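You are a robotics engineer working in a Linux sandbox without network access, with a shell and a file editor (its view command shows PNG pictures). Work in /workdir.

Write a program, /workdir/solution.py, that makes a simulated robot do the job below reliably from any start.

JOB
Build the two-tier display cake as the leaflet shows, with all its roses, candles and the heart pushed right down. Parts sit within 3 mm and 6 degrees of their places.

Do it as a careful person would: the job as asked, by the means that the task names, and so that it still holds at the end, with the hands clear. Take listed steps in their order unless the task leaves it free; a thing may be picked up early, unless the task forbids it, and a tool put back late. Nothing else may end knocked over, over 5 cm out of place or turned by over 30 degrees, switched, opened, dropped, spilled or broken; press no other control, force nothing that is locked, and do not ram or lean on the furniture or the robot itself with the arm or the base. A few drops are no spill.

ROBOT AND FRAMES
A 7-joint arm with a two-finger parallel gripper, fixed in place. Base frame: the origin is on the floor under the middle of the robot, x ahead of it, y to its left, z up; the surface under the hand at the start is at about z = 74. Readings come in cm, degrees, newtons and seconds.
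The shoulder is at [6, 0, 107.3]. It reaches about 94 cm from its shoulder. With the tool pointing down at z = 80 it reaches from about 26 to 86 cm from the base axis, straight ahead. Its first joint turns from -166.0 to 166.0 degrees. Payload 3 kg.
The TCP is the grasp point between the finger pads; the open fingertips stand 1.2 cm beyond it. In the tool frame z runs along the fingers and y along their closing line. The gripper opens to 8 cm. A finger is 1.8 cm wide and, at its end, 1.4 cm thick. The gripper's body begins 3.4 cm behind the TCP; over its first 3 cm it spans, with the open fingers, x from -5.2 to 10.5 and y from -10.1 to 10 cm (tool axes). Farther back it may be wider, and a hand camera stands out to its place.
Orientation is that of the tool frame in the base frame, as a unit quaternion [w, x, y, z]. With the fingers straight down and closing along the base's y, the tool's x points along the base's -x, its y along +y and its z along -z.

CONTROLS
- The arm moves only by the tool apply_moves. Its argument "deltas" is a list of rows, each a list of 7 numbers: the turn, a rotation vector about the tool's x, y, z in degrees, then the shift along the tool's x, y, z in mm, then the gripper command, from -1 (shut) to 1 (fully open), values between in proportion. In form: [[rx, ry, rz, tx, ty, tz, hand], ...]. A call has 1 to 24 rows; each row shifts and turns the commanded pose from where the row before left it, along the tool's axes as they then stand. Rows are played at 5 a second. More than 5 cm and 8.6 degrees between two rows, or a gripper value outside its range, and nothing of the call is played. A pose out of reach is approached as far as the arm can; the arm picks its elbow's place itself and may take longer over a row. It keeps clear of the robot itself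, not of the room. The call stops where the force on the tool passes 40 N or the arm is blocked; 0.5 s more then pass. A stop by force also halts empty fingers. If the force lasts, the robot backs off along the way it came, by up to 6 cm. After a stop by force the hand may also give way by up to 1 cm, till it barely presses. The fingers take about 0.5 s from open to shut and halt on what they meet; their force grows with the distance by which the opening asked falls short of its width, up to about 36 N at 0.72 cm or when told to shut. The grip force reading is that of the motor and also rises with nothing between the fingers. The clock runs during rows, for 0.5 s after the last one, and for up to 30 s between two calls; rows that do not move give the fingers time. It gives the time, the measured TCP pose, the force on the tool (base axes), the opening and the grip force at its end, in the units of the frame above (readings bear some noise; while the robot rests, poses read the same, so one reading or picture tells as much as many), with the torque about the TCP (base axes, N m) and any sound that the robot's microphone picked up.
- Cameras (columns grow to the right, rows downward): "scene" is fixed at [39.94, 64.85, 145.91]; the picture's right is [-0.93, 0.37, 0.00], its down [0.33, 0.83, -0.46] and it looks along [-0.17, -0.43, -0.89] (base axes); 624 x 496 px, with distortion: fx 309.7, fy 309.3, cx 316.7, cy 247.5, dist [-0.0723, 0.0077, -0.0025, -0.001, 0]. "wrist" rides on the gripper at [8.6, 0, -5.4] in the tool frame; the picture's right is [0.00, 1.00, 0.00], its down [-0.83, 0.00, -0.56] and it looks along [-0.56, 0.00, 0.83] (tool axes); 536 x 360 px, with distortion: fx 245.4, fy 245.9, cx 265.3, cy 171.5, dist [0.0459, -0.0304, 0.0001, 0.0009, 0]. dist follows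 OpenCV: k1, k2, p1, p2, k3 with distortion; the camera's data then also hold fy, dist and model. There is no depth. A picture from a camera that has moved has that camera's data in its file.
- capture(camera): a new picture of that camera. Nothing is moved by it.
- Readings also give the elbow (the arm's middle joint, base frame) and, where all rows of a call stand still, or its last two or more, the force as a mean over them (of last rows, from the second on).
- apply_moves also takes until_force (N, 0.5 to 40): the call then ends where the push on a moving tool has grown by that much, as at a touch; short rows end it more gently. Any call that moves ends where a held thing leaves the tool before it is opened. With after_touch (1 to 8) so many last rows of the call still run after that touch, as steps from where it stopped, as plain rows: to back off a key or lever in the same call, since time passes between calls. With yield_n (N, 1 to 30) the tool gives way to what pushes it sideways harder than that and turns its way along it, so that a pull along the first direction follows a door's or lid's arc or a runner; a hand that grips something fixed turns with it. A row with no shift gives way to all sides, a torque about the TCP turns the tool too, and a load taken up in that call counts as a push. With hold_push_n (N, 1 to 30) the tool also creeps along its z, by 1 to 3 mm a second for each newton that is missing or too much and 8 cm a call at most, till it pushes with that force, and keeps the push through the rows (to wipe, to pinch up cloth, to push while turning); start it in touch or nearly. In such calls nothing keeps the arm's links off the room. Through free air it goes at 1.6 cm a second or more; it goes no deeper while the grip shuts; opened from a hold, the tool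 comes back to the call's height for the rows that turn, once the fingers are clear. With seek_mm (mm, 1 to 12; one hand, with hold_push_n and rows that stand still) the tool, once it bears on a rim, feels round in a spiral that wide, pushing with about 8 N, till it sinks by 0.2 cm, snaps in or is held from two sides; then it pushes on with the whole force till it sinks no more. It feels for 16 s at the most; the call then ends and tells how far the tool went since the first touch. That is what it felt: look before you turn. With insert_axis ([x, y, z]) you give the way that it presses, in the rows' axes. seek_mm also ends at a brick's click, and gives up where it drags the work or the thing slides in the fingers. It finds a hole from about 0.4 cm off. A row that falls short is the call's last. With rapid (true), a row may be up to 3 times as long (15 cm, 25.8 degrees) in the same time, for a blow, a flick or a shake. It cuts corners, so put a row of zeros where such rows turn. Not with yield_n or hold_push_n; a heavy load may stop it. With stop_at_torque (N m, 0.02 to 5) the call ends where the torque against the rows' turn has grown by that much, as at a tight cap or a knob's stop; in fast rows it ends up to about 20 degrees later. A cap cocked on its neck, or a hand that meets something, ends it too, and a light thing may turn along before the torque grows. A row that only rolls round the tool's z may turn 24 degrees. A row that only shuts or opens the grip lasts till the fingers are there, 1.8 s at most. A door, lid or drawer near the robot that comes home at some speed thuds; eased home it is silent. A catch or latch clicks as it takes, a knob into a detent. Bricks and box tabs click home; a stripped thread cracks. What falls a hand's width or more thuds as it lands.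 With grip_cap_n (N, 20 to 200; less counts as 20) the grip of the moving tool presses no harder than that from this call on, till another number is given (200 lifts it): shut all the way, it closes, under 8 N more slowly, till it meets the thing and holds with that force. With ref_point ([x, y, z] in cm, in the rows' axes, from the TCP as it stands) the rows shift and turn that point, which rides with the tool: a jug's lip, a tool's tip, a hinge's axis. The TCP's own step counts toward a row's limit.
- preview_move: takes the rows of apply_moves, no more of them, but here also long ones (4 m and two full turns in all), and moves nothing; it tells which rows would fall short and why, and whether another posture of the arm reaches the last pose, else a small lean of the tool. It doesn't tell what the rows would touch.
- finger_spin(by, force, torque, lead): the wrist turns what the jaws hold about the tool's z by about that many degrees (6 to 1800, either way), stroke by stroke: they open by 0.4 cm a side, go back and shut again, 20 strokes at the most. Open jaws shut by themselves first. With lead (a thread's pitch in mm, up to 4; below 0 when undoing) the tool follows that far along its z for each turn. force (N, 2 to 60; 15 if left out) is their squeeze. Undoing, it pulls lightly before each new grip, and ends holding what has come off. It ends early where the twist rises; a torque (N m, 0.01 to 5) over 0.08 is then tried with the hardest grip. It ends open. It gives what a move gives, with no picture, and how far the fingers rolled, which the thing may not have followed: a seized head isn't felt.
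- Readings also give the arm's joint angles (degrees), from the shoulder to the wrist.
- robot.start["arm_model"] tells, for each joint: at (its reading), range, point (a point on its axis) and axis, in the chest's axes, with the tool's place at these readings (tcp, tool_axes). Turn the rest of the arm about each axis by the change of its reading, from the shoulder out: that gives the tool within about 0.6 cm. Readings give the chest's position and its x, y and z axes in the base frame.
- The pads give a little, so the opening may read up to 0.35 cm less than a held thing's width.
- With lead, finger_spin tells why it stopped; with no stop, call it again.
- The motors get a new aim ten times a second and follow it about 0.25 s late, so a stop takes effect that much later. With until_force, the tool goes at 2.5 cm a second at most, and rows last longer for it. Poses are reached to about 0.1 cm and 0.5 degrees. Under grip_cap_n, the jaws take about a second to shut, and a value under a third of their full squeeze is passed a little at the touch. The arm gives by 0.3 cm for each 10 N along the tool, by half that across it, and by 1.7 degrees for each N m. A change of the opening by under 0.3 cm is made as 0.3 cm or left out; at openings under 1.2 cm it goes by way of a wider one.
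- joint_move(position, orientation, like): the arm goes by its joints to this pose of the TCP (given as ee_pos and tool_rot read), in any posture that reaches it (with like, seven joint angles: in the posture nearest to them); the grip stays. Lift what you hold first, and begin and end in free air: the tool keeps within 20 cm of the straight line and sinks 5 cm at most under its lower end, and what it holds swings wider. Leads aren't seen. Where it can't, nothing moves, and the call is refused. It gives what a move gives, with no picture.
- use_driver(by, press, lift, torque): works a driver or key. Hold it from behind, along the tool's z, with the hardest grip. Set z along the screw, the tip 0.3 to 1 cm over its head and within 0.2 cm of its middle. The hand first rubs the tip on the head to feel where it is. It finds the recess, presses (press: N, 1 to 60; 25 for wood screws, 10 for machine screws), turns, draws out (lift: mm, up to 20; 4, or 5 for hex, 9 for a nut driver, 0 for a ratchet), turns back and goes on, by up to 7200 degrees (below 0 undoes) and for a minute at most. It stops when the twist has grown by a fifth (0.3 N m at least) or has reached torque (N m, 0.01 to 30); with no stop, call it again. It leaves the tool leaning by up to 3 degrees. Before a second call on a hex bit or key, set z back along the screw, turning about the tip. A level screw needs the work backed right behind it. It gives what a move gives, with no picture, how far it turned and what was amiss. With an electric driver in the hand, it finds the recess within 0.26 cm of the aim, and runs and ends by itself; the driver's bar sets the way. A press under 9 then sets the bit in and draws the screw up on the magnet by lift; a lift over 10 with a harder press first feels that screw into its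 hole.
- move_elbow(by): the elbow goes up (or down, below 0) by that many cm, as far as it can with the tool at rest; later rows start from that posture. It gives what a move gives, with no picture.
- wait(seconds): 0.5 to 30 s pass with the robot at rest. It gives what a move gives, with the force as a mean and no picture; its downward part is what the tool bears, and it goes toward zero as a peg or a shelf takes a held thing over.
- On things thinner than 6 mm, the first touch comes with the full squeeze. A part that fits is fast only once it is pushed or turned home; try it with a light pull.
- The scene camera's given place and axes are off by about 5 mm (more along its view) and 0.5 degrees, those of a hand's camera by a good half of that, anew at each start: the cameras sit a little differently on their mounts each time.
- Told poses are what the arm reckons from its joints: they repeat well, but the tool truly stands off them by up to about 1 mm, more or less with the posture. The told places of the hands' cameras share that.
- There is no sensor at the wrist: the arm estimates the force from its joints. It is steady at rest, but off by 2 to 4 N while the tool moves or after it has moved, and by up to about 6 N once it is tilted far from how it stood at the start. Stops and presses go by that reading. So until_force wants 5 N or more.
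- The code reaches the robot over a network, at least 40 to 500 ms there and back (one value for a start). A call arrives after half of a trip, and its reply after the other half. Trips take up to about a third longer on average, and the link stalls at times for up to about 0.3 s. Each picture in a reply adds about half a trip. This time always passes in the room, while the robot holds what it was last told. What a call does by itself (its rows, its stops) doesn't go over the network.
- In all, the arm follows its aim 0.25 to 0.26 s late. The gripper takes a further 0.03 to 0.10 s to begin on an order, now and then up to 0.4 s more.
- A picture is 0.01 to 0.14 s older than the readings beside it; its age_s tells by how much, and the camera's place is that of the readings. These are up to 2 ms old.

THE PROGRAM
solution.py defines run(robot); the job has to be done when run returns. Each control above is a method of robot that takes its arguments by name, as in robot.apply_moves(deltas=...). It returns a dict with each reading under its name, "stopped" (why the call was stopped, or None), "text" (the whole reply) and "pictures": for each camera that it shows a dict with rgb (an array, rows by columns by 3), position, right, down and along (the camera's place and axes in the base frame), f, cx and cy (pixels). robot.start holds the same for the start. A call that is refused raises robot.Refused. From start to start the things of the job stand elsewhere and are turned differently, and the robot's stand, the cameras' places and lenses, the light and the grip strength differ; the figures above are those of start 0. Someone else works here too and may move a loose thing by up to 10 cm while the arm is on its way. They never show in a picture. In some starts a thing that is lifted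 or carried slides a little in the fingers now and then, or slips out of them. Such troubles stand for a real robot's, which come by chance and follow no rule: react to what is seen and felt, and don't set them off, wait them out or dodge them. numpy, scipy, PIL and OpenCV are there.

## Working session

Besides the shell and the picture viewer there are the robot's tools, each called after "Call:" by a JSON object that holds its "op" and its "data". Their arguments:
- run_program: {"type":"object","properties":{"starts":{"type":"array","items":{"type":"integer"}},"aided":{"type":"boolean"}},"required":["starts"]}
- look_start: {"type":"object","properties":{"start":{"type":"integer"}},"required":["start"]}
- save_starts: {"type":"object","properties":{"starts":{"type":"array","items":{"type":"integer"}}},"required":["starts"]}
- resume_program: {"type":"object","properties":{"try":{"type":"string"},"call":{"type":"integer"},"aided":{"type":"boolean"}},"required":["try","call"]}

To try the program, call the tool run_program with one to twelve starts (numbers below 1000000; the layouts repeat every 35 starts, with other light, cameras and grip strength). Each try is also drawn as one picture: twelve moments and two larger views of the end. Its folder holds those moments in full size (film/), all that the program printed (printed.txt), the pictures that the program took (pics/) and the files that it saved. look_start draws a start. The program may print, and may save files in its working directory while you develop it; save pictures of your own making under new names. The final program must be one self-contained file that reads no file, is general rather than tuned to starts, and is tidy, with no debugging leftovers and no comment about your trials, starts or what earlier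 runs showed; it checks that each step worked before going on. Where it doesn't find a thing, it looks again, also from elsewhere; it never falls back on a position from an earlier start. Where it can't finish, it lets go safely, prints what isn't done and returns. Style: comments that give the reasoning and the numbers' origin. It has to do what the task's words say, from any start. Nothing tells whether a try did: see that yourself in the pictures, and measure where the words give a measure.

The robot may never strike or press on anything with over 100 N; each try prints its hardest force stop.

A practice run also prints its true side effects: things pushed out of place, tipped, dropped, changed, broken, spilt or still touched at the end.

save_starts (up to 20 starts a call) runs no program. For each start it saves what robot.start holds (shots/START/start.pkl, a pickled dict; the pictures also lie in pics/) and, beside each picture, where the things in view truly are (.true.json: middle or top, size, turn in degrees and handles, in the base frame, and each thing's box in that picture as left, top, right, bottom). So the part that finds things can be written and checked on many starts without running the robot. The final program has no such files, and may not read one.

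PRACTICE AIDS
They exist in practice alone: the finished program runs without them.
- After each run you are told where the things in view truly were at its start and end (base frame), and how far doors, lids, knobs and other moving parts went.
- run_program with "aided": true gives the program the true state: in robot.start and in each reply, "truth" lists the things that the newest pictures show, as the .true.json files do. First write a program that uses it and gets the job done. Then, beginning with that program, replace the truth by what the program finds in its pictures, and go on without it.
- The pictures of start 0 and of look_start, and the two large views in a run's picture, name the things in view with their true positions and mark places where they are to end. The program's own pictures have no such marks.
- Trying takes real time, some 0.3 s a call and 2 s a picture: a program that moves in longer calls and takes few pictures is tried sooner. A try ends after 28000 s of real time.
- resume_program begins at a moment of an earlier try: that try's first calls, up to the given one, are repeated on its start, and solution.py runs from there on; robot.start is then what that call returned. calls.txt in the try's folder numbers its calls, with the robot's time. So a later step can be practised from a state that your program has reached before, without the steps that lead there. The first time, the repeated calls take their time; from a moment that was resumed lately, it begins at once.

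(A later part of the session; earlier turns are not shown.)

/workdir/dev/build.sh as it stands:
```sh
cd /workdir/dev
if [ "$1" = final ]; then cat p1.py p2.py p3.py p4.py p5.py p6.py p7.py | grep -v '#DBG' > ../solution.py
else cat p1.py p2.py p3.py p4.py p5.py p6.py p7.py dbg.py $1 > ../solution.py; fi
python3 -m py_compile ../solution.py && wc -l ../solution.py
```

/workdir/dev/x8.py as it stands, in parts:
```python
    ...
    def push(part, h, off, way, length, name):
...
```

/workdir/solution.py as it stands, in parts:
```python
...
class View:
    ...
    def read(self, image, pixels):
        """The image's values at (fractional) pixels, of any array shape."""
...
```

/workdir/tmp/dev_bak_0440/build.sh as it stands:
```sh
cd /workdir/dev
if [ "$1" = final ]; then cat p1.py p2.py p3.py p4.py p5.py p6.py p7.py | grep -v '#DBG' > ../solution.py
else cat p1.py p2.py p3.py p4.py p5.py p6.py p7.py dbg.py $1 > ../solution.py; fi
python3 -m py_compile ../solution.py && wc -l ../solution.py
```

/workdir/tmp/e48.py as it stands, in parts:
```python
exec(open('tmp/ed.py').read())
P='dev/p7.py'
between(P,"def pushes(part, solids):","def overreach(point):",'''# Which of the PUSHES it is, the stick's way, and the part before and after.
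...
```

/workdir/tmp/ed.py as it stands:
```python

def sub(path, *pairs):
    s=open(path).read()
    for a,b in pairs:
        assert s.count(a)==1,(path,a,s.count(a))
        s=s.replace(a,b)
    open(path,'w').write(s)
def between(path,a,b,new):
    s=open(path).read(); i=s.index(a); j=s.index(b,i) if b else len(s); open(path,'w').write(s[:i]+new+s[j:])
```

```bash
cd /workdir && cat dev/p7*.py | sed -n 520,975p
```

```text
    def take_rake(self, part):
        """Takes a candle if, in thought, it frees a part. Held aslant, it reaches 3 cm farther."""
        scene = self.scene
        for lean, side in ((0, 1), (30, 1), (30, -1)):
            loan = self.borrowing(scene.lying_about("candle"), lean, side)
            if loan:
                candle, station = loan
                scene.held = candle.seen_from(station.p, station.R)
                helps = self.plan_push(part)
                scene.held = None
                if helps:
                    self.borrow(candle, station, part)
                    return True
        return False

    def rake(self, part):
        """Pushes a part out of a corner with a candle's spike, 6 cm below the fingers.

        The hand is too wide for the gap behind the cake, and its fingers too short for the far
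        end of the table. Tells whether it took a candle, which is then still in the hand.
        """
        arm, scene = self.arm, self.scene
        if part.kind not in SPIKED or part.corners[:, 2].min() > TABLE + 0.4 \
                or not self.take_rake(part):
            return False
        part = scene.nearest(part)
        for _ in range(8):
            plan = self.plan_push(part)
            if not plan:
                break
            (style, _, stroke, _, outcome), station = plan
            self.approach(station)
            view = self.eyes.look(past_load=True)
            if not self.holding():
                raise Setback("the candle slipped out")
            self.check_grip(self.eyes.look())
            part = self.eyes.confirm(part, [view])
            # Down to 0.3 cm over the table, however far the candle may have slid in the fingers.
            down = (scene.held.moved(arm.p, arm.R).p[2] - TABLE - 0.3) * UP
            arm.must(not arm.feel(-down, force=8, pace=0.3))
            scene.loose.remove(part)
            self.astray, self.station = outcome, None
            arm.feel(stroke, force=8, pace=0.3)
            arm.shift(-0.4 * unit(stroke), pace=0.3)
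            arm.shift(station.rise * UP, pace=1.0)
            self.astray = None
            part = self.eyes.find_again(outcome)
            log("  raked %.1f cm" % np.linalg.norm(stroke), part and (part.middle - outcome.middle, round(wrap(azimuth(part.axis) - azimuth(outcome.axis))), scene.cake.R.T @ (part.middle - scene.cake.p)))  #DBG
            if not part or self.plan_move(part, HEMMED_IN - 1)[1]:
                break
            self.missed[style] += dist(part.p, outcome.p) > 2
        return True

    def plan_push(self, part):
        """The first of a short row of pushes that frees a part, with its station, or None.

        The hand must be able to make every one of them, lest the part end out of its reach.
        """
        scene = self.scene
        solids, reached, visits = scene.solids([part]), set(), Counter()

        def ways_on(state, effort, first):
            for push in pushes(state, solids):
                # Promising are places far from tall things, and well within reach.
                place = push.after.middle
                promise = gap(place[None] + 4 * UP, solids, 10) - overreach(place) / 2
                total = effort + 1.5 + 5 * self.missed[push.style]
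                yield total - promise, tuple(np.round(place[:2] / 2.4)), total, push, first

        ways = list(ways_on(part, 0, None))
        scene.loose.remove(part)
        try:
            while ways and len(reached) < 250:
                # Each visit makes a spot dearer, so that the search spreads.
                cheapest = int(np.argmin([way[0] + 2 * visits[way[1]] for way in ways]))
                _, spot, effort, push, first = ways.pop(cheapest)
                state = push.after
                cell = (*np.round(state.middle[:2] / 1.2), round(azimuth(state.axis) / 15))
                station = cell not in reached and self.raking(push)
                if station:
                    reached.add(cell)
                    visits[spot] += 1
                    first = first or (push, station)
                    if self.frees(push):
                        log("  push plan", effort, len(reached), scene.cake.R.T @ (state.middle - scene.cake.p), first[0].style)  #DBG
                        return first
                    ways += ways_on(state, effort, first)
        finally:
            scene.loose.append(part)
        return None

    def frees(self, push):
        """Whether a push leaves a part easy to grip, even if it ends 4 mm and 6 degrees off."""
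        part, way = push.after, unit(push.stroke)
        return self.plan_move(part, HEMMED_IN - 2)[1] and all(
            self.plan_move(part.moved(far * way, turn(UP, by), part.middle), HEMMED_IN - 1)[1]
            for far, by in product((-0.4, 0.4), (-6, 6)))

    def raking(self, push):
        """The best station from which the held candle's tip makes a push."""
        held, poses = self.scene.held, []
        _, start, stroke, part, _ = push
        plumb, leans = swing(held.axis, -UP), (0, 9, -9, 18, -18, 27, -27)
        for around, lean, roll in product(range(0, 360, 15), leans, (0, 14, -14)):
            R = frame(-UP, heading(around)) @ turn([0, 1, 0], lean) @ turn([1, 0, 0], roll) @ plumb
            # A leaning spike meets the part, at the height of its axis, off its own tip.
            slant = level(R @ held.axis) * (part.middle[2] - start[2])
            poses.append((abs(lean) / 12 + abs(roll) / 8, start - slant - R @ held.p, R))
        return self.pilot.choose(poses, 2 * SHAPES["candle"][0].radius, [part], 4.0, stroke)

    # ---- putting ------------------------------------------------------------------------

    def let_go(self, part):
        """Opens the fingers and draws them clear: the heart's blade bars the way up."""
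        arm = self.arm
        arm.set_opening(max(HANDLING[part.kind].opening, arm.width + 1.1))
        self.scene.held = None
        if part.kind == "heart" and part.axis[2] > 0.7:
            arm.shift(-3.5 * arm.R[:, 2], pace=0.8)
        else:
            arm.shift(5 * UP, pace=1.0)

    def resting_places(self, kind):
        """Where a part could be laid down, the roomiest and handiest first, as (cost, part)."""
        scene, rest = self.scene, RESTS[kind][0][0]
        solids, places = scene.solids(), []
        if kind == "plate":
            places = [(0, Thing(kind, riser.p + rest.p)) for riser in scene.lying_about("riser")]
            rest = RESTS[kind][1][0]
        size = np.ptp(rest.corners, axis=0).max()
        for around, radius in product(range(0, 360, 15), (19, 24, 29)):
            spot = scene.cake.p + radius * heading(around)
            outward = level(spot - SHOULDER)
            free = gap(spot[None] + UP, solids, 14) - size / 2
            if free > 2 and 34 < np.linalg.norm(outward) < 70:
                # Best with its spike pointing away from the robot, as the hand then leans.
                for by in range(-120, 121, 30) if kind in SPIKED else [0]:
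                    R = turn(UP, azimuth(outward) + by - azimuth(-rest.axis))
                    places.append((1 + abs(by) / 45 + (14 - size / 2 - free) / 3,
                                   rest.moved(spot - level(rest.middle), R, level(rest.middle))))
        return sorted(places, key=lambda place: place[0])

    def laying(self, rest):
        """The best station from which the held part is laid down, about like `rest`."""
        held = self.scene.held
        opening = max(HANDLING[held.kind].opening, self.arm.width + 1.1)
        points = np.vstack([held.corners, finger_points(opening)])
        if held.kind in SPIKED:
            leans = [frame(-UP) @ turn([0, 1, 0], by) for by in range(-60, 61, 4)]
            axes = [turn(UP, azimuth(rest.axis) - azimuth(R @ held.axis)) @ R for R in leans]
        else:
            axes = [turn(UP, by) @ swing(held.axis, UP) for by in range(0, 360, 15)]
        risers = [riser for riser in self.scene.lying_about("riser")
                  if apart(riser.p, rest.p) < 1]
        poses = []
        for R in axes:
            p = rest.middle - R @ held.middle
            p[2] = max(p[2] * bool(risers), TABLE + 0.1 - (points @ R[2]).min())
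            poses.append((angle_between(R @ held.axis, rest.axis) / 4, p, R))
        return self.pilot.choose(poses, opening, risers, 6.0)

    def set_down(self):
        """Lays the held part where it can be taken up again with a grip that puts it in place."""
        arm, held = self.arm, self.scene.held
        best, station = np.inf, None
        for prior, rest in self.resting_places(held.kind)[:120:2]:
            option = prior < best - 3 and self.laying(rest)
            if option:
                cost = prior + option.cost + min(self.plan(rest)[0], 30)
                if cost < best:
                    best, station = cost, option
        if not station:
            raise Setback("there is no room to lay the %s down" % held.kind)
        self.approach(station)
        # It may hang lower than is thought, or higher: at the last the fingertips meet the table.
        tips = arm.p[2] + (finger_points(arm.width) @ arm.R[2]).min()
        if not (arm.feel(station.p + 1.5 * UP - arm.p, force=7, pace=0.3)
                or arm.feel(UP * (TABLE - 0.6 - tips + station.rise - 1.5), pace=0.12)):
            raise Setback("the table is not felt")
        arm.shift(0.1 * UP, pace=0.1)
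        part = held.moved(arm.p, arm.R)
        log("  set down", self.scene.cake.R.T @ (part.middle - self.scene.cake.p), "tilt %.0f" % angle_between(part.axis, UP), "cost %.1f" % best)  #DBG
        self.astray, self.station = part, None
        self.let_go(part)

    def lower(self, seat, offset):
        """Lowers the held part at its seat until it bears; returns how high it then is."""
        arm, depth = self.arm, HANDLING[seat.kind].depth
        p, R = pose_for(seat, self.scene.held)
        above = p + offset + UP * (depth + 0.7)
        arm.must(arm.glide(above, R, pace=0.5, until_force=12))
        arm.settle(above, R)
        pull = self.pull(seat)
        touched = ((pull.any() and arm.feel(pull - UP * (depth + 0.2), pace=0.12))
                   or arm.feel(UP * (p[2] - 1 - arm.p[2]), pace=0.12))
        high = arm.p[2] - p[2]
        if touched and seat.kind in SPIKED and high < depth - 0.35:
            # The spike is in its bore, where it may rub: a firm push takes it right down.
            arm.feel(-UP * (max(high, 0) + 0.8), force=13, pace=0.12)
        log("  lowered", offset[:2], touched, "first %.2f" % high, "high %.2f" % (arm.p[2] - p[2]), arm.force, "w %.2f" % arm.width)  #DBG
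        if not touched or not self.holding():
            raise Setback("the %s finds no seat" % seat.kind)
        return arm.p[2] - p[2]

    def place(self):
        """Puts the held part in its place and checks that it sits there."""
        arm, scene, eyes = self.arm, self.scene, self.eyes
        kind = scene.held.kind
        depth = HANDLING[kind].depth
        if self.borrowed(kind):
            for block in scene.lying_about("block"):
                eyes.inspect(block)
        elif kind in SPIKED:
            eyes.locate_stack()
        for _ in range(2):
            station = self.placing(scene.held)
            if not station or self.failures >= 2:
                return self.set_down()
            self.approach(station)
            if not self.holding():
                raise Setback("the %s slipped out" % kind)
            before = scene.held
            if not self.check_grip(eyes.look()) and kind in SPIKED and not self.retaken:
                # It has swung far round in the fingers, and a touch would knock it out of them.
                self.retaken = True
                return self.set_down()
            if angle_between(before.axis, scene.held.axis) < 5:
                break
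        log("  place cost %.1f" % station.cost)  #DBG
        seat = Thing(kind, self.seat(kind).p, station.R @ before.R)
        # Misses are tried along the camera's line of sight first: it judges that way worst.
        ahead = unit(level(arm.R @ (scene.held.p - CAMERA_PLACE)))
        aside = np.cross(UP, ahead)
        step = 0.3 if kind in SPIKED else 0.18
        for count, (a, b) in enumerate(((0, 0), (0, 0), (1, 0), (-1, 0), (0, 1), (0, -1), (2, 0),
                                        (-2, 0), (1, 1), (-1, 1), (1, -1), (-1, -1))):
            high = self.lower(seat, step * (a * ahead + b * aside))
            if high < (0.65 if kind in SPIKED else 0.3) * depth:
                break
            arm.shift(0.7 * UP, pace=0.35)
            if count == 0:
                # On the hole's chamfer a tip stops up to 0.45 below the top, which tells nothing.
                sunk = 0 if -0.45 < high - depth < 0.1 else high - depth
                seen = self.check_grip(eyes.look(), sunk if kind in SPIKED else None)
                if angle_between(seat.axis, arm.R @ scene.held.axis) > 6:
                    raise Setback("the %s has turned in the fingers" % kind)
            elif count == 2 and kind in SPIKED and not seen:
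                # It sits unlike anything expected, and more groping would work it out of the grip.
                arm.must(arm.shift(3 * UP, pace=1.0))
                return self.set_down()
        else:
            raise Setback("the %s does not go in" % kind)
        self.let_go(seat)
        self.station, self.failures, self.retaken = None, 0, False
        if self.borrowed(kind):
            scene.loose.append(eyes.confirm(seat, [eyes.look()]))
            return
        scene.stack.append(seat)
        for tier in scene.mounted("tier"):
            scene.move_stack(self.pull(seat), first=scene.stack.index(tier))
        if not self.sits(scene.stack[-1]):
            self.astray = seat
            raise Setback("the %s does not sit in its place" % kind)

    def take_hold(self, part, grips, opening):
        """Grips a part that stands on the cake, gently; tells whether the hand can get at it."""
        arm = self.arm
        station = self.pilot.choose(grips, opening, [part], 5.0)
        log("  hold station", station and station.cost)  #DBG
        if station:
            arm.set_opening(station.opening)
            self.approach(station)
            arm.must(arm.glide(station.p, station.R, pace=0.5, until_force=10))
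            arm.settle(station.p, station.R)
            arm.squeeze(20)
        return bool(station)

    def square_heart(self):
        """The heart's round stem rolls in the fingers and in its hole: its blade is turned true."""
        arm, scene, eyes = self.arm, self.scene, self.eyes
        slack = np.array([0.15, 0.15, 0.1, 1.5, 1.5, 8])
        for _ in range(5):
            view, heart = eyes.locate_stack(), scene.mounted("heart")[0]
            fit = max((eyes.refit(heart.moved(0, turn(UP, by), heart.p), [view], slack, heart)
                       for by in range(-84, 85, 12)), key=lambda fit: fit.merit)
            error = wrap(fit.thing.yaw - scene.cake.yaw, 180)
            log("  heart turn %.1f %.2f" % (error, fit.support), err(fit.thing))  #DBG
            # From above, the picture tells the turn to a degree.
            if abs(error) < 2.5 or fit.support < 0.7:
                return
            heart = scene.replace(heart, Thing("heart", heart.p, turn(UP, fit.thing.yaw)))
            # The pads take the two lobes; at 10.1 from the tip, they stay above the candles.
            grips = [(abs(lean) / 10 + height - 9.4, heart.point(UP * height),
                      frame(-UP, side * heart.R[:, 0]) @ turn([0, 1, 0], lean))
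                     for side in (1, -1) for lean in (0, 15, -15) for height in (9.4, 10.1)]
            if not self.take_hold(heart, grips, 1.7):
                return
            back = turn(UP, -np.clip(error, -60, 60))
            arm.must(arm.glide(arm.p, back @ arm.R, turn_pace=2))
            self.let_go(scene.replace(heart, heart.moved(0, back, heart.p)))

    def centre_tier(self):
        """Each spike nudged the tier: it is drawn back by the candle that stands farthest off."""
        arm, scene = self.arm, self.scene
        for _ in range(4):
            self.eyes.locate_stack()
            candle = max(scene.mounted("candle"), key=lambda one: np.linalg.norm(self.pull(one)))
            pull = self.pull(candle)
            log("  centre", pull, scene.mounted("tier")[0].p - scene.cake.p, err(scene.mounted("tier")[0]), err(scene.cake))  #DBG
            # Half of the 3 mm allowed; the other half is for the errors of the picture.
            if np.linalg.norm(pull) < 0.15:
                return
            grips = [(cost + lean / 12, p, R) for height, lean in SPIKED["candle"][:3]
                     for cost, p, R in spiked_grips(candle, height, lean, 1)]
            if not self.take_hold(candle, grips, HANDLING["candle"].opening):
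                return
            arm.shift(pull, pace=0.1)
            self.let_go(candle)

    def sits(self, seat):
        """Whether the stack's newest part stands in its place; else it is struck off again.

        One that stands high is pressed down.
        """
        scene, eyes = self.scene, self.eyes
        slack = np.array([0.1, 0.1, 0.4, 1.5, 1.5, 6] if seat.kind in SPIKED
                         else [0.3, 0.3, 0.3, 2, 2, 5])
        views = [eyes.look()]
        for attempt in range(3):
            fit = eyes.refit(seat, views, slack)
            off, askew = fit.thing.middle - seat.middle, angle_of(fit.thing.R @ seat.R.T)
            if seat.kind in SPIKED:
                askew = angle_between(fit.thing.axis, seat.axis)
            log("  seated %.2f/%.2f/%d" % (fit.support, fit.contrast, fit.count), off, "askew %.1f" % askew, "| seat", err(seat))  #DBG
            # What stands straight at the right height, so near its place, can only be in it.
            if fit.support > 0.6 and askew < 4.5 and -0.35 < off[2] < 0.25 \
                    and apart(fit.thing.middle, seat.middle) < 0.4:
                if seat.kind == "tier":
                    scene.replace(seat, Thing("tier", at_height(fit.thing.middle, seat.p[2]),
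                                              turn(UP, fit.thing.yaw)))
                return True
            if attempt == 1 and fit.support > 0.6 and off[2] > 0.2 and seat.kind in SPIKED:
                self.press(seat, off[2])
                views = []
            # Seen from a slant, a height shows; two such views also tell it from a shift.
            top = at_height(seat.middle, seat.corners[:, 2].max() - 1)
            views.append(eyes.look_at(top, 16, (45, 55, 35), [view.place for view in views]))
        scene.stack.remove(seat)
        return False

    def press(self, seat, high):
        """Pushes a part right down with the tips of the shut fingers."""
        arm = self.arm
        top = at_height(seat.p, seat.corners[:, 2].max() + high)
        poses = [(lean / 15, top + UP * (0.3 - (FINGER @ R[2]).min()), R)
                 for lean in (0, 15) for around in range(0, 360, 15)
                 for R in [frame(-UP, heading(around)) @ turn([0, 1, 0], lean)]]
        station = self.pilot.choose(poses, 0.0, [seat], 4.0)
        if station:
            arm.set_opening(0)
            self.approach(station)
            arm.must(arm.glide(station.p + 0.5 * UP, station.R, pace=1.0))
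            arm.feel(-UP * (high + 1.8), force=15, pace=0.12)
            arm.shift(4 * UP, pace=1.0)

    # ---- the whole ----------------------------------------------------------------------

    def recover(self, trouble):
        """Backs off after a setback, and looks anew at whatever may have changed."""
        arm, scene = self.arm, self.scene
        print("Trying again: %s." % trouble)
        log("SETBACK", trouble); isinstance(trouble, Setback) or crashed()  #DBG
        if scene.held and not self.holding():
            self.astray, scene.held = scene.held.moved(arm.p, arm.R), None
        elif self.station:
            self.pilot.shunned.append(self.station)
        self.station = None
        self.failures += 1
        if not scene.held:
            arm.set_opening(min(arm.width + 0.5, 8))
        if not self.pilot.in_the_open(arm.p, arm.R):
            arm.shift(4 * UP, pace=0.5, until_force=15)
        self.surveyed = self.surveyed and bool(scene.held or self.astray)

    def retrieve(self):
        """Looks for the part that went astray. If it fell right into its place, it stays there."""
        part, self.astray = self.astray, None
        seat = None if self.borrowed(part.kind) else self.seat(part.kind)
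        if not seat or apart(seat.p, part.middle) > 6:
            self.eyes.find_again(part)
            return
        self.scene.stack.append(seat)
        if not self.sits(seat):
            self.eyes.find_again(part, [seat])

    def true_up(self, kind):
        """Puts right what a step has left askew. Three failures show that it's best left alone."""
        if kind in ("heart", "candle") and self.failures < 3:
            self.square_heart()
        if kind == "candle" and self.failures < 3:
            self.centre_tier()

    def build(self):
        scene = self.scene
        for kind in LEAFLET_ORDER:
            # A part takes two steps, or five if it is laid down between; the rest is for setbacks.
            for _ in range(5 * KIT[kind] + 24):
                try:
                    if len(scene.mounted(kind)) == KIT[kind]:
                        self.true_up(kind)
                        break
                    if not self.calibrated:
                        self.eyes.get_bearings()
                        self.calibrated = True
                    elif self.astray:
                        self.retrieve()
                    elif not self.surveyed:
                        self.eyes.survey()
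                        self.surveyed = True
                    elif scene.held:
                        self.place()
                    else:
                        self.fetch(kind)
                except Exception as trouble:
                    # A refused call or a fit that breaks down is met like any other setback.
                    self.recover(trouble)
            if len(scene.mounted(kind)) < KIT[kind]:
                return

    def finish(self):
        """Lets go of what is still held, takes the hand clear and tells what isn't done."""
        scene = self.scene
        try:
            if scene.held:
                self.set_down()
            self.eyes.overview([(0, -15)])
        except Exception as trouble:
            isinstance(trouble, Setback) or crashed()  #DBG
            print("The hand could not be put away: %s." % trouble)
        undone = ["%d of %d %s" % (KIT[kind] - len(scene.mounted(kind)), KIT[kind], kind)
                  for kind in LEAFLET_ORDER if len(scene.mounted(kind)) < KIT[kind]]
        print("Not in place: %s." % ", ".join(undone) if undone else "The cake is built.")


def run(robot):
    job = Job(robot)
    debug(job, robot)  #DBG
    try:
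        job.build()
    except Exception as trouble:
        crashed()  #DBG
        print("Giving up: %s." % trouble)
    job.finish()
```

```bash
cd /workdir && cat > tmp/e1.py <<'EOF'
exec(open('tmp/ed.py').read())
sub('dev/p7.py',
("""                total = effort + 1.5 + 5 * self.missed[push.style]
""",
"""                # A push that meets the part aslant is apt to slip off, like one that went wide.
                total = effort + 1.5 + 5 * (self.missed[push.style] + (push.style[2] % 90 > 0))
"""))
EOF
python3 tmp/e1.py && bash dev/build.sh && python3 -c "import ast;ast.parse(open('solution.py').read())" && ls runs | tail -3
```

```text
2854 ../solution.py
075_start174
075_start180
075_start182
```

Call:
{"op": "run_program", "data": {"starts": [198,209,217,211], "aided": true}}

```text
start 198: the program ran to its end; ended at 134 s after 88 calls; force stops 0; side effects: none; picture: runs/076_start198/film.png
truly, at the start (base frame, cm): cake pillar middle [40.7, 37.5, 75.1], turned -99.0 degrees; sugar rose middle [50.6, -12.2, 76.7], turned -76.0 degrees; cake pillar middle [47.0, 45.1, 75.1], turned 133.0 degrees; sugar rose middle [51.8, -17.2, 76.7], turned -76.0 degrees; cake pillar middle [78.8, 8.6, 75.4], turned 115.0 degrees; sugar rose middle [53.1, -22.3, 76.7], turned -76.0 degrees; cake pillar middle [44.4, 22.5, 75.1], turned 54.0 degrees; sugar rose middle [55.6, -10.9, 76.7], turned -76.0 degrees; separator plate middle [69.9, 40.1, 77.6], turned -66.0 degrees; top tier middle [75.3, 23.8, 76.7], turned -90.0 degrees; heart topper middle [78.1, -7.4, 74.6], turned -138.0 degrees; cake candle middle [56.9, -16.0, 78.9], turned -76.0 degrees; cake candle middle [58.2, -21.0, 78.9], turned -76.0 degrees; cake candle middle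 [60.6, -9.6, 78.9], turned -76.0 degrees; cake candle middle [61.9, -14.7, 78.9], turned -76.0 degrees; pillar block middle [54.6, 31.5, 75.5], turned -90.0 degrees
truly, at the end (base frame, cm): cake pillar middle [40.7, 37.5, 75.1], turned -99.0 degrees; sugar rose middle [39.8, 0.7, 75.2], turned -175.0 degrees; cake pillar middle [47.0, 45.1, 75.1], turned 133.0 degrees; sugar rose middle [51.8, -17.2, 76.7], turned -76.0 degrees; cake pillar middle [78.8, 8.6, 75.4], turned 115.0 degrees; sugar rose middle [53.1, -22.3, 76.7], turned -76.0 degrees; cake pillar middle [44.4, 22.5, 75.1], turned 54.0 degrees; sugar rose middle [55.6, -10.9, 76.7], turned -76.0 degrees; separator plate middle [69.9, 40.1, 77.6], turned -66.0 degrees; top tier middle [75.3, 23.8, 76.7], turned -90.0 degrees; heart topper middle [78.1, -7.4, 74.6], turned -138.0 degrees; cake candle middle [56.9, -16.0, 78.9], turned -76.0 degrees; cake candle middle [58.2, -21.0, 78.9], turned -76.0 degrees; cake candle middle [60.6, -9.6, 78.9], turned -76.0 degrees; cake candle middle [61.9, -14.7, 78.9], turned -76.0 degrees; display cake middle [63.6, 7.0, 78.1], turned -90.0 degrees
CRASH ['File "solution.py", line 2549, in place', 'File "solution.py", line 1796, in locate_stack'] ValueError: <<run_path>.Thing object at 0x7f3d917852d0> is not in list
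Not in place: 4 of 4 rose, 4 of 4 pillar, 1 of 1 plate, 1 of 1 tier, 1 of 1 heart, 4 of 4 candle. | 4x <<run_path>.Thing object at 0x7f3d917852 | 6x <<run_path>.Thing object at 0x7f3d7baf39 | 5x <<run_path>.Thing object at 0x7f3d7baf25 | 5x <<run_path>.Thing object at 0x7f3d917845 | 6x <<run_path>.Thing object at 0x7f3d7baf28 | 4x <<run_path>.Thing object at 0x7f3d7baf22 | 2x <<run_path>.Thing object at 0x7f3d7baf2a | 2x <<run_path>.Thing object at 0x7f3d7baf23 | 2x <<run_path>.Thing object at 0x7f3d7baf37 | 5x <<run_path>.Thing object at 0x7f3d7baf32
VERDICT ro4 24.48 t88 | pi4 36.92 t95 | pl1 35.20 t0 y24 | ti1 24.61 t0 y0 | he1 29.23 t93 y-48 | ca4 30.39 t0

start 209: the program ran to its end; ended at 152 s after 97 calls; force stops 0; side effects: none; picture: runs/076_start209/film.png
truly, at the start (base frame, cm): cake pillar middle [33.1, 34.2, 75.1], turned -170.0 degrees; sugar rose middle [67.5, 24.7, 76.7], turned -39.0 degrees; cake pillar middle [38.5, 40.1, 75.1], turned 56.0 degrees; sugar rose middle [71.5, 21.4, 76.7], turned -39.0 degrees; cake pillar middle [45.4, 61.5, 75.1], turned -72.0 degrees; sugar rose middle [75.6, 18.1, 76.7], turned -39.0 degrees; cake pillar middle [26.2, 43.9, 75.1], turned 26.0 degrees; sugar rose middle [70.8, 28.7, 76.7], turned -39.0 degrees; separator plate middle [39.1, 76.7, 77.6], turned -28.0 degrees; top tier middle [53.5, 67.6, 76.7], turned -43.0 degrees; heart topper middle [80.0, 40.1, 74.6], turned 90.0 degrees; cake candle middle [74.8, 25.4, 78.9], turned -39.0 degrees; cake candle middle [78.9, 22.1, 78.9], turned -39.0 degrees; cake candle middle [74.1, 32.7, 78.9], turned -39.0 degrees; cake candle middle [78.1, 29.4, 78.9], turned -39.0 degrees
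truly, at the end (base frame, cm): cake pillar middle [33.1, 34.2, 75.1], turned -170.0 degrees; sugar rose middle [49.9, 18.4, 75.2], turned 85.0 degrees; cake pillar middle [38.5, 40.1, 75.1], turned 56.0 degrees; sugar rose middle [71.5, 21.4, 76.7], turned -39.0 degrees; cake pillar middle [45.4, 61.5, 75.1], turned -72.0 degrees; sugar rose middle [75.6, 18.1, 76.7], turned -39.0 degrees; cake pillar middle [26.2, 43.9, 75.1], turned 26.0 degrees; sugar rose middle [70.8, 28.7, 76.7], turned -39.0 degrees; separator plate middle [39.1, 76.7, 77.6], turned -28.0 degrees; top tier middle [53.5, 67.6, 76.7], turned -43.0 degrees; heart topper middle [80.0, 40.1, 74.6], turned 90.0 degrees; cake candle middle [74.8, 25.4, 78.9], turned -39.0 degrees; cake candle middle [78.9, 22.1, 78.9], turned -39.0 degrees; cake candle middle [74.1, 32.7, 78.9], turned -39.0 degrees; cake candle middle [78.1, 29.4, 78.9], turned -39.0 degrees; display cake middle [57.7, 46.4, 78.1], turned -45.0 degrees
CRASH ['File "solution.py", line 2549, in place', 'File "solution.py", line 1796, in locate_stack'] ValueError: <<run_path>.Thing object at 0x7f7aade26fd0> is not in list
Not in place: 4 of 4 rose, 4 of 4 pillar, 1 of 1 plate, 1 of 1 tier, 1 of 1 heart, 4 of 4 candle. | 3x <<run_path>.Thing object at 0x7f7aade26f | 2x <<run_path>.Thing object at 0x7f7ac1a01d | 7x <<run_path>.Thing object at 0x7f7aabd9b4 | 5x <<run_path>.Thing object at 0x7f7aabd9b2 | 4x <<run_path>.Thing object at 0x7f7aabd9b8 | 5x <<run_path>.Thing object at 0x7f7aabd9a4 | 9x <<run_path>.Thing object at 0x7f7aabd9a5 | 3x <<run_path>.Thing object at 0x7f7aabd9b1 | 3x <<run_path>.Thing object at 0x7f7aabd9a6
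VERDICT ro4 26.44 t88 | pi4 26.89 t90 | pl1 36.99 t0 y17 | ti1 25.56 t0 y2 | he1 31.21 t93 y-45 | ca4 33.85 t0

start 217: the program ran to its end; ended at 172 s after 92 calls; force stops 0; side effects: none; picture: runs/076_start217/film.png
truly, at the start (base frame, cm): cake pillar middle [49.1, 76.2, 75.1], turned 40.0 degrees; sugar rose middle [66.2, 19.8, 76.7], turned -23.0 degrees; cake pillar middle [25.8, 28.9, 75.1], turned 102.0 degrees; sugar rose middle [71.0, 17.8, 76.7], turned -23.0 degrees; cake pillar middle [37.9, 37.9, 75.1], turned -130.0 degrees; sugar rose middle [75.8, 15.8, 76.7], turned -23.0 degrees; cake pillar middle [61.3, 58.4, 75.1], turned -41.0 degrees; sugar rose middle [68.2, 24.6, 76.7], turned -23.0 degrees; separator plate middle [31.3, 70.0, 77.6], turned -38.0 degrees; top tier middle [50.6, 63.0, 76.7], turned -45.0 degrees; heart topper middle [53.3, 13.2, 74.6], turned -179.0 degrees; cake candle middle [73.0, 22.6, 78.9], turned -23.0 degrees; cake candle middle [77.8, 20.6, 78.9], turned -23.0 degrees; cake candle middle [70.2, 29.4, 78.9], turned -23.0 degrees; cake candle middle [75.0, 27.4, 78.9], turned -23.0 degrees
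truly, at the end (base frame, cm): cake pillar middle [49.1, 76.2, 75.1], turned 40.0 degrees; sugar rose middle [39.6, 17.7, 74.9], turned 49.0 degrees; cake pillar middle [25.8, 28.9, 75.1], turned 102.0 degrees; sugar rose middle [71.0, 17.8, 76.7], turned -23.0 degrees; cake pillar middle [37.9, 37.9, 75.1], turned -130.0 degrees; sugar rose middle [75.8, 15.8, 76.7], turned -23.0 degrees; cake pillar middle [61.3, 58.4, 75.1], turned -41.0 degrees; sugar rose middle [68.2, 24.6, 76.7], turned -23.0 degrees; separator plate middle [31.3, 70.0, 77.6], turned -38.0 degrees; top tier middle [50.6, 63.0, 76.7], turned -45.0 degrees; heart topper middle [53.3, 13.2, 74.6], turned -179.0 degrees; cake candle middle [73.0, 22.6, 78.9], turned -23.0 degrees; cake candle middle [77.8, 20.6, 78.9], turned -23.0 degrees; cake candle middle [70.2, 29.4, 78.9], turned -23.0 degrees; cake candle middle [75.0, 27.4, 78.9], turned -23.0 degrees; display cake middle [54.2, 42.9, 78.1], turned -45.0 degrees
CRASH ['File "solution.py", line 2549, in place', 'File "solution.py", line 1796, in locate_stack'] ValueError: <<run_path>.Thing object at 0x7f161341efd0> is not in list
Not in place: 4 of 4 rose, 4 of 4 pillar, 1 of 1 plate, 1 of 1 tier, 1 of 1 heart, 4 of 4 candle. | 1x <<run_path>.Thing object at 0x7f161341ef | 7x <<run_path>.Thing object at 0x7f16270012 | 7x <<run_path>.Thing object at 0x7f16113566 | 7x <<run_path>.Thing object at 0x7f1611357e | 7x <<run_path>.Thing object at 0x7f16113563 | 6x <<run_path>.Thing object at 0x7f1611357a | 6x <<run_path>.Thing object at 0x7f161341ee
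VERDICT ro4 27.41 t67 | pi4 28.94 t90 | pl1 36.92 t0 y7 | ti1 24.56 t0 y0 | he1 36.33 t93 y46 | ca4 34.13 t0

start 211: the program ran to its end; ended at 149 s after 90 calls; force stops 0; side effects: none; picture: runs/076_start211/film.png
truly, at the start (base frame, cm): cake pillar middle [42.0, -5.8, 75.1], turned -10.0 degrees; sugar rose middle [62.0, -27.4, 76.7], turned -117.0 degrees; cake pillar middle [43.9, 9.5, 75.1], turned -160.0 degrees; sugar rose middle [59.6, -32.0, 76.7], turned -117.0 degrees; cake pillar middle [80.8, -1.5, 75.1], turned 40.0 degrees; sugar rose middle [57.3, -36.7, 76.7], turned -117.0 degrees; cake pillar middle [79.0, -12.3, 75.1], turned -149.0 degrees; sugar rose middle [66.6, -29.7, 76.7], turned -117.0 degrees; separator plate middle [70.5, 27.6, 77.6], turned -57.0 degrees; top tier middle [74.2, 8.9, 76.7], turned -90.0 degrees; heart topper middle [44.8, -30.9, 74.6], turned -135.0 degrees; cake candle middle [64.3, -34.4, 78.9], turned -117.0 degrees; cake candle middle [62.0, -39.0, 78.9], turned -117.0 degrees; cake candle middle [71.3, -32.0, 78.9], turned -117.0 degrees; cake candle middle [68.9, -36.7, 78.9], turned -117.0 degrees; pillar block middle [54.6, 16.5, 75.5], turned -90.0 degrees
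truly, at the end (base frame, cm): cake pillar middle [42.0, -5.8, 75.1], turned -10.0 degrees; sugar rose middle [47.0, -17.3, 74.9], turned 147.0 degrees; cake pillar middle [43.9, 9.5, 75.1], turned -160.0 degrees; sugar rose middle [59.6, -32.0, 76.7], turned -117.0 degrees; cake pillar middle [80.8, -1.5, 75.1], turned 40.0 degrees; sugar rose middle [57.3, -36.7, 76.7], turned -117.0 degrees; cake pillar middle [79.0, -12.3, 75.1], turned -149.0 degrees; sugar rose middle [66.6, -29.7, 76.7], turned -117.0 degrees; separator plate middle [70.5, 27.6, 77.6], turned -57.0 degrees; top tier middle [74.2, 8.9, 76.7], turned -90.0 degrees; heart topper middle [44.8, -30.9, 74.6], turned -135.0 degrees; cake candle middle [64.3, -34.4, 78.9], turned -117.0 degrees; cake candle middle [62.0, -39.0, 78.9], turned -117.0 degrees; cake candle middle [71.3, -32.0, 78.9], turned -117.0 degrees; cake candle middle [68.9, -36.7, 78.9], turned -117.0 degrees; display cake middle [63.6, -8.0, 78.1], turned -90.0 degrees
CRASH ['File "solution.py", line 2549, in place', 'File "solution.py", line 1796, in locate_stack'] ValueError: <<run_path>.Thing object at 0x7fad47e9afd0> is not in list
Not in place: 4 of 4 rose, 4 of 4 pillar, 1 of 1 plate, 1 of 1 tier, 1 of 1 heart, 4 of 4 candle. | 1x <<run_path>.Thing object at 0x7fad47e9af | 6x <<run_path>.Thing object at 0x7fad47e9ae | 6x <<run_path>.Thing object at 0x7fad45e332 | 6x <<run_path>.Thing object at 0x7fad45e333 | 6x <<run_path>.Thing object at 0x7fad45e32d | 6x <<run_path>.Thing object at 0x7fad45e328 | 5x <<run_path>.Thing object at 0x7fad45e334 | 5x <<run_path>.Thing object at 0x7fad45e32e
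VERDICT ro4 22.43 t67 | pi4 21.99 t90 | pl1 37.67 t0 y33 | ti1 24.17 t0 y0 | he1 36.26 t93 y-45 | ca4 32.83 t0
```

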